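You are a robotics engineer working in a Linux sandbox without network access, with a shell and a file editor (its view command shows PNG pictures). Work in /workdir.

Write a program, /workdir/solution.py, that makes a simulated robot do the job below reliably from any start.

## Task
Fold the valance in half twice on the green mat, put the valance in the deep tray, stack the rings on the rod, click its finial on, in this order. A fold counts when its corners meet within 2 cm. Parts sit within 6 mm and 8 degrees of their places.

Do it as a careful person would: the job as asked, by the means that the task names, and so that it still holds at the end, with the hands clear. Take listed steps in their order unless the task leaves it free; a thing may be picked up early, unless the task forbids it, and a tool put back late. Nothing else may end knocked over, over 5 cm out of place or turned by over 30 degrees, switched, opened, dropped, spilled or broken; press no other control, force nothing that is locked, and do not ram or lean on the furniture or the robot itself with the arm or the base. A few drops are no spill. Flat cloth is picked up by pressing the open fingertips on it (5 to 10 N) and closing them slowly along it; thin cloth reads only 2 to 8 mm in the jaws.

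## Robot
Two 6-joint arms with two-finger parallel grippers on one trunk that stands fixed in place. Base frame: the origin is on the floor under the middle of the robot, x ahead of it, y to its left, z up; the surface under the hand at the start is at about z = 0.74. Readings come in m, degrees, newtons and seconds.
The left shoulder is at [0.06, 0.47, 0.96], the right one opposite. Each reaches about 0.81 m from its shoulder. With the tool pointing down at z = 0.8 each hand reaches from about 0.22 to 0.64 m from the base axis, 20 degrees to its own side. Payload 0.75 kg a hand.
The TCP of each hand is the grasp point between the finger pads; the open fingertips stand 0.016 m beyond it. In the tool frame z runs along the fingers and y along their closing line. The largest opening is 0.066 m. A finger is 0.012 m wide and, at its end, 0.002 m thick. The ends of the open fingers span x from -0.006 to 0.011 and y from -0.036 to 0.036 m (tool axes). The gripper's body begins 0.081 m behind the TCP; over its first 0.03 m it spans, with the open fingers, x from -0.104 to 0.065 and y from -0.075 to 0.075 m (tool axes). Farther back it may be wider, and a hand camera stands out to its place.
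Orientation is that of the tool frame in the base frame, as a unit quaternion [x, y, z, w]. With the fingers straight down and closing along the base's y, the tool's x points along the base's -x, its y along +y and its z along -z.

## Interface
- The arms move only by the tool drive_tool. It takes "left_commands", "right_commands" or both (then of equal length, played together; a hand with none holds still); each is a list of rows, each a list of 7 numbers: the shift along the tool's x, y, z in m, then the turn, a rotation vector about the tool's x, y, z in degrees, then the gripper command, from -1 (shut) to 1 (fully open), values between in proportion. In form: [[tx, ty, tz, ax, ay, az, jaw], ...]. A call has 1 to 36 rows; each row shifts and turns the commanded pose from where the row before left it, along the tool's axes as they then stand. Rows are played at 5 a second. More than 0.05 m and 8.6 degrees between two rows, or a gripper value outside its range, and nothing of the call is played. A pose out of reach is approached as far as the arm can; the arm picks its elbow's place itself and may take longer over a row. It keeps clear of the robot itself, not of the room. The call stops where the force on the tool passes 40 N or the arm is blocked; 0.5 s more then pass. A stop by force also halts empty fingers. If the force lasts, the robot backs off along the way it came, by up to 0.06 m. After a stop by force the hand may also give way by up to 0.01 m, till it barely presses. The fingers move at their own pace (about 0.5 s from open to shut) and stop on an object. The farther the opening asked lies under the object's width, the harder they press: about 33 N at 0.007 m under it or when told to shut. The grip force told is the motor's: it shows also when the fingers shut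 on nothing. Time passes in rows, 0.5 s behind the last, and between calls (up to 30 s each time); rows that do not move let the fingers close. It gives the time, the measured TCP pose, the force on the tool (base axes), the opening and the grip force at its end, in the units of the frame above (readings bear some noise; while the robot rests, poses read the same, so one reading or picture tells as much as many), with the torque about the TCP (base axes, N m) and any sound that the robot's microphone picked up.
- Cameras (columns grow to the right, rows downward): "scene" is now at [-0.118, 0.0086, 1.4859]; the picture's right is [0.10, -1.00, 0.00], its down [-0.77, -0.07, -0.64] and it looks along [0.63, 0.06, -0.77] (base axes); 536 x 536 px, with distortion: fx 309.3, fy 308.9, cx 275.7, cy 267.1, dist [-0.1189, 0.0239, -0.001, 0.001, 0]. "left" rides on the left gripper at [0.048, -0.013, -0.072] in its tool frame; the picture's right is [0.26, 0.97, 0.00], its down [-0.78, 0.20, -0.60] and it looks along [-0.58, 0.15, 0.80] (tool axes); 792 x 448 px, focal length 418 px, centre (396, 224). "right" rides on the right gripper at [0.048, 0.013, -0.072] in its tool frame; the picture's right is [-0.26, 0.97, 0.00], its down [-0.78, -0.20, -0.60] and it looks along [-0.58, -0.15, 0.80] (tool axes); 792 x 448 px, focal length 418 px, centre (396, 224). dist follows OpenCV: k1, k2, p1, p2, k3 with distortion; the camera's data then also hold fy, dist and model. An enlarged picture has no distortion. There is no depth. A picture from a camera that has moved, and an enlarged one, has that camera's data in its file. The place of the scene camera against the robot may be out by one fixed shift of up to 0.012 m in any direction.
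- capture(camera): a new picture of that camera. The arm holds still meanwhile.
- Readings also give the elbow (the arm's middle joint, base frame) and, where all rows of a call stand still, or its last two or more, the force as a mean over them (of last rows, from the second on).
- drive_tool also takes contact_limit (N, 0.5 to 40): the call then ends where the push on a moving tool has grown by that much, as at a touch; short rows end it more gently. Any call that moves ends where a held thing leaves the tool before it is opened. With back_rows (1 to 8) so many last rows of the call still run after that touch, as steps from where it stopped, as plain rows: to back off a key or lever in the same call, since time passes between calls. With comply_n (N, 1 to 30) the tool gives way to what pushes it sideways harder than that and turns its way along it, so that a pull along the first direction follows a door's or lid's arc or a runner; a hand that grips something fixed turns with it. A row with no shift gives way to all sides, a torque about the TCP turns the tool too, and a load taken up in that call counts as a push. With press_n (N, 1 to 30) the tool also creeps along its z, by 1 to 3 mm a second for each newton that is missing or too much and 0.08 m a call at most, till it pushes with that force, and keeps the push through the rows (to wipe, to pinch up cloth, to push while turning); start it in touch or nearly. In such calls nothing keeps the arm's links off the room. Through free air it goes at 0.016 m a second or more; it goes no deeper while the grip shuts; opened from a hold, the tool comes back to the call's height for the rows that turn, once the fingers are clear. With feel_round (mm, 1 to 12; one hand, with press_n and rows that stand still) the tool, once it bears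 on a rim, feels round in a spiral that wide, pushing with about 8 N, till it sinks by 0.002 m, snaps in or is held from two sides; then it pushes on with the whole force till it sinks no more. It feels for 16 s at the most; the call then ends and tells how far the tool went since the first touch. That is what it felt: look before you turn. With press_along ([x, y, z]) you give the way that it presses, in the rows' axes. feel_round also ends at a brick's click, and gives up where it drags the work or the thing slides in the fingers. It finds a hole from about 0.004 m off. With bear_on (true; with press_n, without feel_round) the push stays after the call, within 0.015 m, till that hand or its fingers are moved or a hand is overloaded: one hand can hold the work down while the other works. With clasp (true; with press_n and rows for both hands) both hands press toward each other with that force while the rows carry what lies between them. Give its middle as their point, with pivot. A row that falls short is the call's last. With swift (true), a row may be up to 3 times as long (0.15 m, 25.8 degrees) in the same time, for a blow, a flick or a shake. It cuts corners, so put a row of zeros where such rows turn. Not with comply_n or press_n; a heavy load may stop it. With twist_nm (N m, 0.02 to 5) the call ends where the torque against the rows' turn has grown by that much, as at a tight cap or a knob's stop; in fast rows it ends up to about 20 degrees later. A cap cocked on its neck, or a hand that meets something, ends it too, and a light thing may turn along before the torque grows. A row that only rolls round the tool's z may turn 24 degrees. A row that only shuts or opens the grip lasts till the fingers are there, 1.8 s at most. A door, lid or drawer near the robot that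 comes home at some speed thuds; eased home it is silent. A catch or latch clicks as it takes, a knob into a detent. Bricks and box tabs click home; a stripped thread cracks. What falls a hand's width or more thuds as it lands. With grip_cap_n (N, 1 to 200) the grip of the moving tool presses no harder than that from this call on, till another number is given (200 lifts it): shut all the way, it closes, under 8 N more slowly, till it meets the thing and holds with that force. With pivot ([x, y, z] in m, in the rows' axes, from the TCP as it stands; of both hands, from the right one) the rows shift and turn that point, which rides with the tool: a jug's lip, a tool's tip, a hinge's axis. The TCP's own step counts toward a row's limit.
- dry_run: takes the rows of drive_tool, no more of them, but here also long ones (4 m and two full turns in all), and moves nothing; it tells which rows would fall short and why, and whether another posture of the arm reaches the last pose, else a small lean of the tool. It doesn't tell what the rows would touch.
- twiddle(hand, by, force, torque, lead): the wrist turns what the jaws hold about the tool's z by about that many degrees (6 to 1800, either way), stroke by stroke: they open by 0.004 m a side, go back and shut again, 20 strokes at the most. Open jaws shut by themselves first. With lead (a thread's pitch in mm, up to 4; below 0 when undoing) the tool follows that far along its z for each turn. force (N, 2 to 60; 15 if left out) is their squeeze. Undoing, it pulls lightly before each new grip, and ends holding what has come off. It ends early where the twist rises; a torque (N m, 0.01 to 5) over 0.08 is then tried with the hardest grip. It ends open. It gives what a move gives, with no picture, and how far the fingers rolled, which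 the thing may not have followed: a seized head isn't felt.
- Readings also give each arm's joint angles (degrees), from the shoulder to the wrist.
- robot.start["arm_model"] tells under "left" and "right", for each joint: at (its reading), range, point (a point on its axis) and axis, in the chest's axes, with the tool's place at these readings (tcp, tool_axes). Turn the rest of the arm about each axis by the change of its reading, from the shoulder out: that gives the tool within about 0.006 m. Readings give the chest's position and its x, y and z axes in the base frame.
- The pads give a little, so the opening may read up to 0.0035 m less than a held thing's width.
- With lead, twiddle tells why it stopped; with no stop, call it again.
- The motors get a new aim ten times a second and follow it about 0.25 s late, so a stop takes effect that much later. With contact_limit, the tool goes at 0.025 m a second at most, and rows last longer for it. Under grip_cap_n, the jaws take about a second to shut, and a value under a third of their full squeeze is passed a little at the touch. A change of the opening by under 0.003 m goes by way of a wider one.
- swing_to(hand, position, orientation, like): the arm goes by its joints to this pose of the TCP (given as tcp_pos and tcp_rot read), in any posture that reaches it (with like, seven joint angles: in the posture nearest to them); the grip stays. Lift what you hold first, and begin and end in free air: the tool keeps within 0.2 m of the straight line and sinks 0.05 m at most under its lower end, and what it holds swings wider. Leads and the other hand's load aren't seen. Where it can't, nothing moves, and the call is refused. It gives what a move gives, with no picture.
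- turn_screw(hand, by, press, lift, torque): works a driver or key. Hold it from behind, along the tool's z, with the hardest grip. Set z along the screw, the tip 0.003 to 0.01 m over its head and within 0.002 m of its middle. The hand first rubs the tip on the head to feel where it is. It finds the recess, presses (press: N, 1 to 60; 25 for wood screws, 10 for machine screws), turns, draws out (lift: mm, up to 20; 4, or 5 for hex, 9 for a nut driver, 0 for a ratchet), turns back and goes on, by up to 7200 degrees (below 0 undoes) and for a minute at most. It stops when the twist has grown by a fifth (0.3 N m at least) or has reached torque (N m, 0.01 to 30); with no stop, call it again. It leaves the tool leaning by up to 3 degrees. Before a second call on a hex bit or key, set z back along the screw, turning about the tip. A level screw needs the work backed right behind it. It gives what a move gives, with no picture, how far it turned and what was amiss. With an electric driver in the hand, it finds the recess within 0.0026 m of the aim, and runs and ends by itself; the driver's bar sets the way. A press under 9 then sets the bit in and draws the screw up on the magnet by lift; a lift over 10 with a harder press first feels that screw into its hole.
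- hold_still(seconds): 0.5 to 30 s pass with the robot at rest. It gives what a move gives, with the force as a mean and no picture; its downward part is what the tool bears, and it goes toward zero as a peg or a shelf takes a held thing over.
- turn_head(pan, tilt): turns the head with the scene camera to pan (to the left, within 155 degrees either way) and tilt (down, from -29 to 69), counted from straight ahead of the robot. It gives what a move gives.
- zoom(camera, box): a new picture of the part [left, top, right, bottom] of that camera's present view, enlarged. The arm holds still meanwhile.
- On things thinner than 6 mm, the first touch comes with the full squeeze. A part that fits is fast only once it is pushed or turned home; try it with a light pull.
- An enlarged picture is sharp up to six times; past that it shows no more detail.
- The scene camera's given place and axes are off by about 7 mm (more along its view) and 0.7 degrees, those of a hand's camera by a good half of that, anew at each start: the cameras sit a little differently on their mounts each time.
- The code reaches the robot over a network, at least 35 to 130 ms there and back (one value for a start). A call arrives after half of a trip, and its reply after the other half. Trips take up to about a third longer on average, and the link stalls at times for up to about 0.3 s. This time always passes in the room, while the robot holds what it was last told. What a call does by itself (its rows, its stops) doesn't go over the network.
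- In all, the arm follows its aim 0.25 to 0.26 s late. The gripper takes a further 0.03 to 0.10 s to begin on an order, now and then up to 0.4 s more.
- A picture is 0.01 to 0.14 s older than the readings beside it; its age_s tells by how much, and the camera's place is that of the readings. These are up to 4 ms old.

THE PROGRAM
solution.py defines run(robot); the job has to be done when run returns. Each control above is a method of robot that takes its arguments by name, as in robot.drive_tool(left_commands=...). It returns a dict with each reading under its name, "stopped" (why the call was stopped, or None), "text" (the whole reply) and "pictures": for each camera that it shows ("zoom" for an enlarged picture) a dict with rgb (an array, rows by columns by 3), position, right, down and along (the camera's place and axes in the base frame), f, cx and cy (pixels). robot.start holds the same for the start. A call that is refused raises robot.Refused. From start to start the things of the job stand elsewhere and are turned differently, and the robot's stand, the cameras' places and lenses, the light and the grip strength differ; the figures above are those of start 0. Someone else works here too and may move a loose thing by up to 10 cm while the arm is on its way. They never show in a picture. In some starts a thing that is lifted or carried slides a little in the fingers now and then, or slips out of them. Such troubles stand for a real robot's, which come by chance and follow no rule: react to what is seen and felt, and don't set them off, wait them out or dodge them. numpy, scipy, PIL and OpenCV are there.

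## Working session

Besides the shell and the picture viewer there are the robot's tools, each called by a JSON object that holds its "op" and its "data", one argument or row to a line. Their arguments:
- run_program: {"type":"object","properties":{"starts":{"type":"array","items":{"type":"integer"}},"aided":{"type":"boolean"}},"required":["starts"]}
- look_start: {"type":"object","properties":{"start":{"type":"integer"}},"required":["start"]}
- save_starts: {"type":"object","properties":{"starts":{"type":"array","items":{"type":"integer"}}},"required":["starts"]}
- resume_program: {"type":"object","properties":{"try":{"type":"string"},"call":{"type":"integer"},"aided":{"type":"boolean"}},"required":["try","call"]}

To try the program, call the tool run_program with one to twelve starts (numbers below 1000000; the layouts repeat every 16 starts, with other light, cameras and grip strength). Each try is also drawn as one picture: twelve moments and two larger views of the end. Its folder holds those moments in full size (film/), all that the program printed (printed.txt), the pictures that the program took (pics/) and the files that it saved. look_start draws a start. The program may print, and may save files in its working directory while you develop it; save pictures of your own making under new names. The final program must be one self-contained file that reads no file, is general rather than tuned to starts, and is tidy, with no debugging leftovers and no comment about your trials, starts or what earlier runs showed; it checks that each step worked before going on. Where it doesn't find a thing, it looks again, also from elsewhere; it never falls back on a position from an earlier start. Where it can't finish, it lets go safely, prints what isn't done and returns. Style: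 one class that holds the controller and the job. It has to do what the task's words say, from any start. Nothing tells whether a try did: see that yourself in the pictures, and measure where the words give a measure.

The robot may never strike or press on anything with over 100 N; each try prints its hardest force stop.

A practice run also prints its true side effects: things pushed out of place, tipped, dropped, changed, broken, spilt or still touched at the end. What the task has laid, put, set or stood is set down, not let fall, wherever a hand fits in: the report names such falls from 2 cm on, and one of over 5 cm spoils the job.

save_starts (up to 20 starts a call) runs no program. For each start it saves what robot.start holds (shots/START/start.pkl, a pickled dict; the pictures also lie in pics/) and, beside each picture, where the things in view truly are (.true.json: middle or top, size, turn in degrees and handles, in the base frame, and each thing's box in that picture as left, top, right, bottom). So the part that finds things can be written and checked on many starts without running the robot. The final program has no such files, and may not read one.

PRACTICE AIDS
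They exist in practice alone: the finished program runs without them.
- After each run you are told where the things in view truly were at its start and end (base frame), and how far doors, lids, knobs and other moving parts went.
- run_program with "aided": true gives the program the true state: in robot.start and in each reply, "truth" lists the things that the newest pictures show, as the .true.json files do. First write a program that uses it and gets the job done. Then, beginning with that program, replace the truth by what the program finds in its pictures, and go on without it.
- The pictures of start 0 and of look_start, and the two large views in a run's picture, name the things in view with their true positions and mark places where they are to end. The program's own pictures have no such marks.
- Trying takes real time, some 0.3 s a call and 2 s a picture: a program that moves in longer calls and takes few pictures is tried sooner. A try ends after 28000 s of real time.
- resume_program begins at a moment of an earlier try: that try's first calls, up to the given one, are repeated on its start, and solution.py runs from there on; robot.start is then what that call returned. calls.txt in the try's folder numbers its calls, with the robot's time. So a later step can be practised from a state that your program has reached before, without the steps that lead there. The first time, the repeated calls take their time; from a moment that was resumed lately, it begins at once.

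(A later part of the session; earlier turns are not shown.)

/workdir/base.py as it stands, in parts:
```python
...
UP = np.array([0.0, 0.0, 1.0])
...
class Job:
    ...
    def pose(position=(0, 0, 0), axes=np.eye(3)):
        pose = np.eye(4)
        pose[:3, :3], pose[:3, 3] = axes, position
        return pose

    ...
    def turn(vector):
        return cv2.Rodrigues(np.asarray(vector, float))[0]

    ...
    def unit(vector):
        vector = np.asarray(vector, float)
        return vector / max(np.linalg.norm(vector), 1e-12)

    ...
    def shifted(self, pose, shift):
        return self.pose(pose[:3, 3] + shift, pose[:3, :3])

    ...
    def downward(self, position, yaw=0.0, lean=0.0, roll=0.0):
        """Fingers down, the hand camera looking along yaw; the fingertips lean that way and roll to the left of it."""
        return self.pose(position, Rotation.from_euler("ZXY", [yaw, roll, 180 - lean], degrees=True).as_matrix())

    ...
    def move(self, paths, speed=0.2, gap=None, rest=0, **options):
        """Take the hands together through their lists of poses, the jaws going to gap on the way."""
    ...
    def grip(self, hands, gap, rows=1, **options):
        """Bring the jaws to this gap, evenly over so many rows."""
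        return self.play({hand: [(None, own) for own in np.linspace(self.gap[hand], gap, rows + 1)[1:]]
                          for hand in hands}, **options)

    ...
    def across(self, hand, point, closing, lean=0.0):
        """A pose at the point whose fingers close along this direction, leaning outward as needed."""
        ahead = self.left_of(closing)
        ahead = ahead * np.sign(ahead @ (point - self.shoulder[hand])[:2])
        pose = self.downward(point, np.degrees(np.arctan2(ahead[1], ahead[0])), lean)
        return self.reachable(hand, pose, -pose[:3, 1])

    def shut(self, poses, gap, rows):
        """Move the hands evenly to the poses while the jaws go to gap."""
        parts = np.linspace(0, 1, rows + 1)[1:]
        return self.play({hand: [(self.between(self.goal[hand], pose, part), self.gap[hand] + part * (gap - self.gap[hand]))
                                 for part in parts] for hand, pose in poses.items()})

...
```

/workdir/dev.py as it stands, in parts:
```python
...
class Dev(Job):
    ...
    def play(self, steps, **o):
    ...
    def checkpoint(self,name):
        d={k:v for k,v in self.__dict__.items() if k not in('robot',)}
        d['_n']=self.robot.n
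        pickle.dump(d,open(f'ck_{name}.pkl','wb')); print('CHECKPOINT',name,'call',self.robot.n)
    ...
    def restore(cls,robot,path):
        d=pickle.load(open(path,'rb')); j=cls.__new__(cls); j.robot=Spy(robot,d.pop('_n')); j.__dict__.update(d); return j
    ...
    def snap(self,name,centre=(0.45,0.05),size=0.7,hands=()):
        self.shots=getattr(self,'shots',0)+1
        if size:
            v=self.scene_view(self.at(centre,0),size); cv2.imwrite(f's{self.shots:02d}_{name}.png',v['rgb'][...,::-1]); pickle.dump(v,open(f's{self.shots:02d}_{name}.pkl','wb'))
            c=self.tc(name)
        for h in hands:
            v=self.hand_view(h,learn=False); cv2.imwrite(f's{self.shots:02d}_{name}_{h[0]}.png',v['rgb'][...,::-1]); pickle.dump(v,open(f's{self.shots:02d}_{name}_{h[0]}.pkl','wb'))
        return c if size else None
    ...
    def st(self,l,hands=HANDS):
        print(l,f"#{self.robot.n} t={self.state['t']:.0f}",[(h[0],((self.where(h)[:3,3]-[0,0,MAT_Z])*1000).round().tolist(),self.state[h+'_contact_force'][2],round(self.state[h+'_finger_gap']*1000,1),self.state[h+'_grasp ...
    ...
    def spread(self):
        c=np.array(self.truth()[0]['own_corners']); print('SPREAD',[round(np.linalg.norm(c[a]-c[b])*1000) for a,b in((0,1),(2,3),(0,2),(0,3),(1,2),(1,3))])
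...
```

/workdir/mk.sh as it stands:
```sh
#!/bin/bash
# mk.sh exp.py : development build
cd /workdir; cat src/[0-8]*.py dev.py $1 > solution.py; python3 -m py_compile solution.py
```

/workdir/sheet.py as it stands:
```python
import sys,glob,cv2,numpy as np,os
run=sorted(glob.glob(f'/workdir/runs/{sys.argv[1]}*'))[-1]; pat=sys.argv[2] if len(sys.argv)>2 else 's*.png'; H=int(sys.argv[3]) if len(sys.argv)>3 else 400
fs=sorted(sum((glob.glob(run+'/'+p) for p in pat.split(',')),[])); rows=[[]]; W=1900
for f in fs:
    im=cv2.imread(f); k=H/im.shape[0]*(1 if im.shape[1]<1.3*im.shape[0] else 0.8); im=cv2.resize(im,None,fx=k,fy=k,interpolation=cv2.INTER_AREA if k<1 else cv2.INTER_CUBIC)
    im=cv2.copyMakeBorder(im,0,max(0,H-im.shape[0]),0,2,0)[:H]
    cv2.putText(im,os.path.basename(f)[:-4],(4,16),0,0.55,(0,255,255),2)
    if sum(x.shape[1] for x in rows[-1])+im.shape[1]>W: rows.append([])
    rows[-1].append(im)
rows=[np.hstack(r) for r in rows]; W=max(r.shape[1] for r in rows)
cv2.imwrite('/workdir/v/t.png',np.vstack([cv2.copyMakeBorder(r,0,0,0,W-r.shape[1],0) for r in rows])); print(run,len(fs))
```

View /workdir/v/t.png

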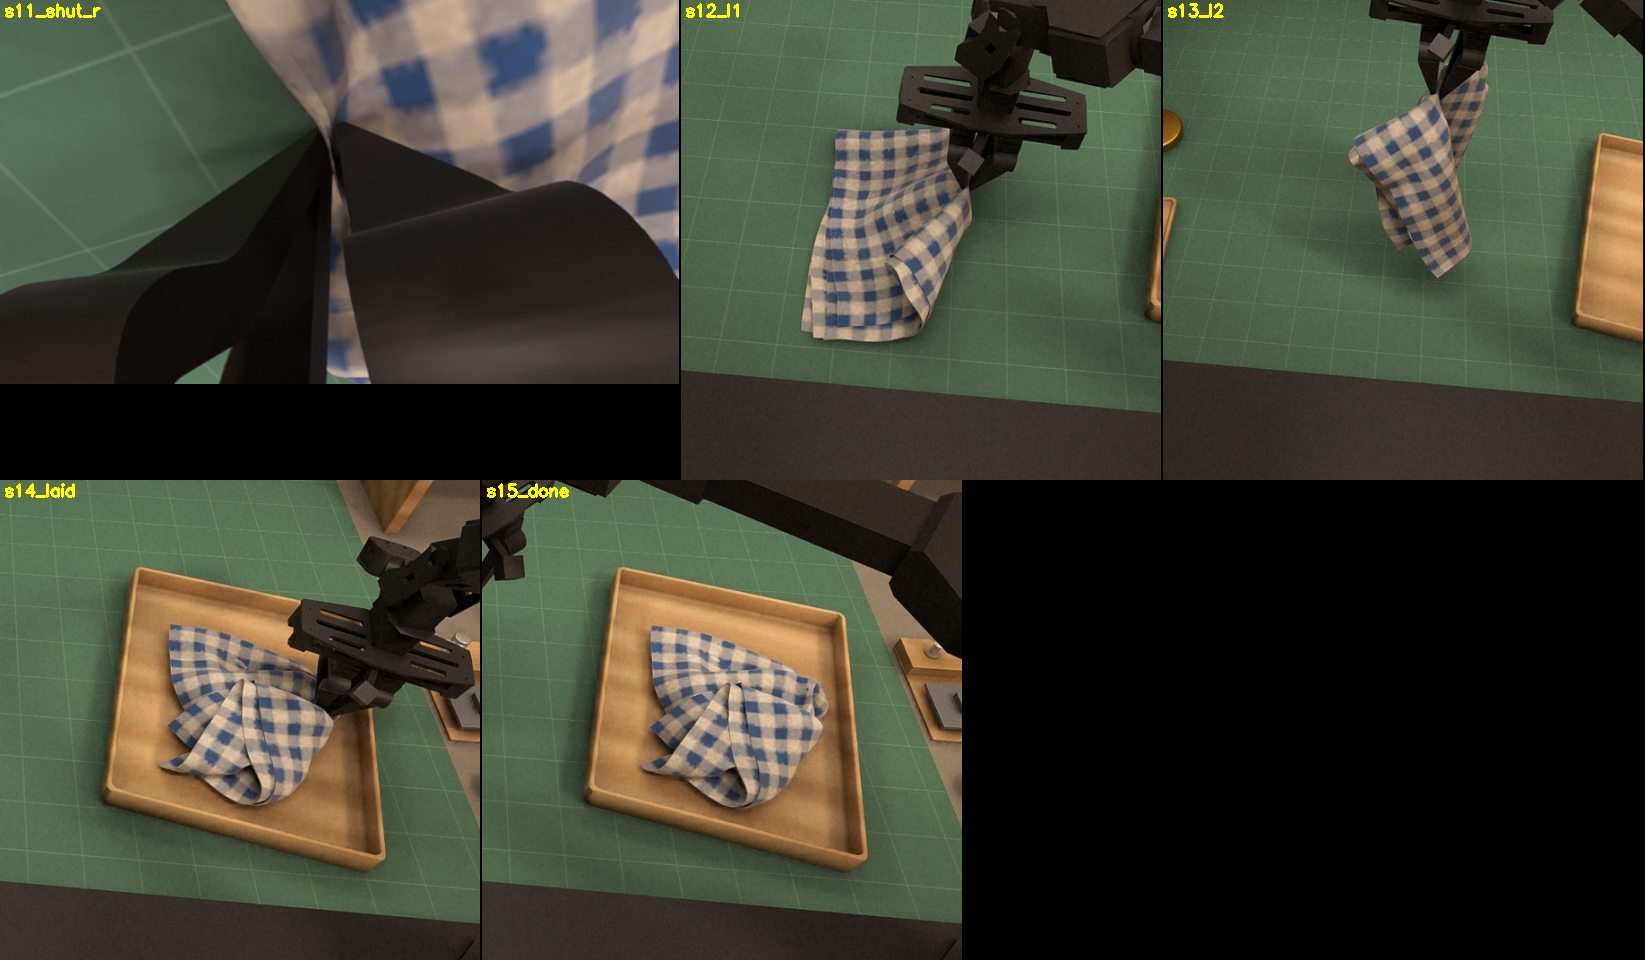

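```bash
cd /workdir && cat >> dev.py <<'EOF'
    def scoop(self,holds,gap=0.046,dz=0.005,z=0.0005,lean=0,cap=12,most=30,rows=8):
        def at(h,g):
            edge,inward,depth=holds[h]
            P=self.across(h,self.at(edge+(depth-gap/2)*inward,0),inward,lean)
            tilt=min(np.radians(most),np.arcsin(min(1,dz/g)))
            R=self.turn(tilt*np.cross(np.r_[inward,0],UP))@P[:3,:3]
            ax=R[:,1]*np.sign(R[:2,1]@inward)
            return self.pose(self.at(edge+(depth-g*np.cos(tilt))*inward,z+0.005*np.linalg.norm(P[:2,2]))+g/2*ax,R)
        self.move({h:[self.shifted(at(h,gap),k*UP) for k in (0.09,0.03)] for h in holds},gap=gap,grip_cap_n=200)
        self.move({h:at(h,gap) for h in holds},speed=0.05); self.st('down',holds)
        G=gap*(0.005/gap)**(np.arange(1,rows+1)/rows)
        if not self.play({h:[(at(h,g),g) for g in G] for h in holds}): self.play({h:[(at(h,0.005),0.005)]*2 for h in holds})
        self.grip(list(holds),0.0,3,grip_cap_n=cap); self.st('shut',holds)
EOF
cat > e23.py <<'EOF'
def run(robot):
    j=Dev.restore(robot,'/workdir/runs/028_start0/ck_fold2.pkl'); j.verbose=False
    J=np.array([0.494,-0.058]); inward=j.unit(np.array([0.26,0.112])-J); h='right'
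    j.scoop({h:(J,inward,0.040)},gap=0.054)
    j.snap('shut',(0,0),0,[h])
    G=j.goal[h]; T=np.array([0.425,-0.344]); R=j.turn(np.radians(-12)*UP)@G[:3,:3]
    w=(j.turn(np.radians(-12)*UP)@np.r_[-inward,0])[:2]
    j.move({h:j.shifted(G,np.r_[0.01*inward,0.06])},speed=0.1); j.st('lift',[h]); j.snap('l1',(0.38,0.0),0.45)
    j.checkpoint('held')
    j.move({h:j.shifted(G,np.r_[0.04*inward,0.15])},speed=0.12); j.snap('l2',(0.42,0.0),0.6)
    j.move({h:j.shifted(G,np.r_[0.12*inward,0.31])},speed=0.12); j.snap('l3',(0.5,0.0),0.7)
    j.move({h:j.pose(j.at(T-0.14*w,0.30),R)},speed=0.15,rest=4)
    j.move({h:[j.pose(j.at(T+a*w,z),R) for a,z in ((-0.125,0.255),(0.0,0.16),(0.09,0.06),(0.115,0.02))]},speed=0.1); j.snap('laid',T,0.45)
    j.shut({h:j.shifted(j.goal[h],np.r_[0.012*w,0])},0.03,3)
    j.move({h:j.shifted(j.goal[h],[0,0,0.1])},speed=0.1)
    j.move({h:j.downward(j.at((0.3,-0.05),0.25),45)})
    j.snap('done',T,0.45); j.spread()
EOF
./mk.sh e23.py
```

```text
(no output)
```

{"op": "resume_program", "data": {
  "try": "028_start0",
  "call": 73,
  "aided": true
}}

```text
start 0: the program ran to its end; ended at 144 s after 19 calls; force stops 0; side effects: none; picture: runs/030_start0/film.png
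truly, at the start (base frame, m): valance middle [0.434, 0.061, 0.746], its own corners [[0.379, 0.039, 0.742], [0.331, -0.185, 0.745], [0.425, 0.087, 0.754], [0.553, 0.305, 0.742]], 60% lying open; green mat top [0.612, 0.069, 0.74], turned -90.0 degrees; order tray top [0.427, -0.34, 0.745], turned -102.0 degrees; curtain ring rod middle [0.562, 0.37, 0.785], turned -88.0 degrees; curtain ring middle [0.291, 0.534, 0.745], turned 118.0 degrees; curtain ring middle [0.272, 0.398, 0.75], turned 27.0 degrees; curtain ring middle [0.337, 0.41, 0.75], turned -87.0 degrees; curtain ring middle [0.424, 0.552, 0.745], turned 167.0 degrees; curtain ring middle [0.554, 0.462, 0.745], turned -69.0 degrees; ball finial middle [0.478, 0.454, 0.755], turned -60.0 degrees; curtain ring tray middle [0.337, 0.375, 0.744], turned -87.0 degrees; deep tray middle [0.427, -0.34, 0.755], turned -102.0 degrees
truly, at the end (base frame, m): valance middle [0.424, -0.332, 0.756], its own corners [[0.324, -0.233, 0.746], [0.346, -0.222, 0.754], [0.366, -0.21, 0.746], [0.362, -0.22, 0.76]], 24% lying open; green mat top [0.612, 0.069, 0.74], turned -90.0 degrees; order tray top [0.427, -0.34, 0.745], turned -102.0 degrees; curtain ring rod middle [0.562, 0.37, 0.785], turned -88.0 degrees; curtain ring middle [0.291, 0.534, 0.745], turned 118.0 degrees; curtain ring middle [0.272, 0.398, 0.75], turned 27.0 degrees; curtain ring middle [0.337, 0.41, 0.75], turned -87.0 degrees; curtain ring middle [0.424, 0.552, 0.745], turned 167.0 degrees; curtain ring middle [0.554, 0.462, 0.745], turned -69.0 degrees; ball finial middle [0.478, 0.454, 0.755], turned -60.0 degrees; curtain ring tray middle [0.337, 0.375, 0.744], turned -87.0 degrees; deep tray middle [0.427, -0.34, 0.755], turned -102.0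 degrees
down #75 t=121 [('r', [482.0, -48.0, 3.0], 1.0, 54.3, 0.0)]
#76 t=123 (12s) r n=8 at [467.1 -37.7   4.1] err [0. 0. 0.] [0. 0. 0.] F [-1.2, -1.5, 0.5] gap 15.4 0.2  
    TEXT ['right hand out of reach, approached as far as the arm can: row 5 (row 5: joint 2 at its end (1 is at the shoulder); short by 0.001 m and 3.0 degrees)']
#77 t=124 (6s) r n=2 at [464.6 -37.1   1.4] err [0. 0. 0.] [0. 0. 0.] F [4.1, 2.5, 2.7] gap 4.9 3.6  
    TEXT ['right hand out of reach, approached as far as the arm can: row 1 (row 1: joint 2 at its end (1 is at the shoulder); short by 0.003 m and 6.0 degrees)']
shut #78 t=126 [('r', [463.0, -37.0, 4.0], 1.7, 3.0, 12.7)]
lift #80 t=127 [('r', [461.0, -31.0, 73.0], -0.7, 3.0, 12.7)]
TRUTH l1 [[276, 115, 1], [269, 105, 3], [268, 107, 4], [282, 100, 6]] top 0.829 open 0.23 
CHECKPOINT held call 81
TRUTH l2 [[316, 93, 1], [309, 84, 3], [309, 86, 4], [322, 79, 6]] top 0.91 open 0.17 
#84 t=130 (6s) r n=8 at [419.9  -6.7 208.9] err [0. 0. 0.] [0. 0. 0.] F [-0.4, -1.1, 0.0] gap 3.0 11.6  
    TEXT ['right hand out of reach, approached as far as the arm can: row 2 (row 2: the arm is stretched; short by 0.012 m and 0.0 degrees)']
TRUTH l3 [[366, 60, 1], [358, 50, 3], [358, 53, 4], [370, 49, 6]] top 0.964 open 0.1 
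TRUTH laid [[322, -237, 6], [345, -226, 14], [364, -214, 6], [361, -224, 20]] top 0.777 open 0.24 
TRUTH done [[322, -237, 6], [344, -226, 14], [364, -214, 6], [360, -224, 20]] top 0.778 open 0.24 
SPREAD [26, 18, 48, 43, 25, 17]
```

```bash
cd /workdir && python3 sheet.py 030 's*.png' 480
```

```text
/workdir/runs/030_start0 6
```

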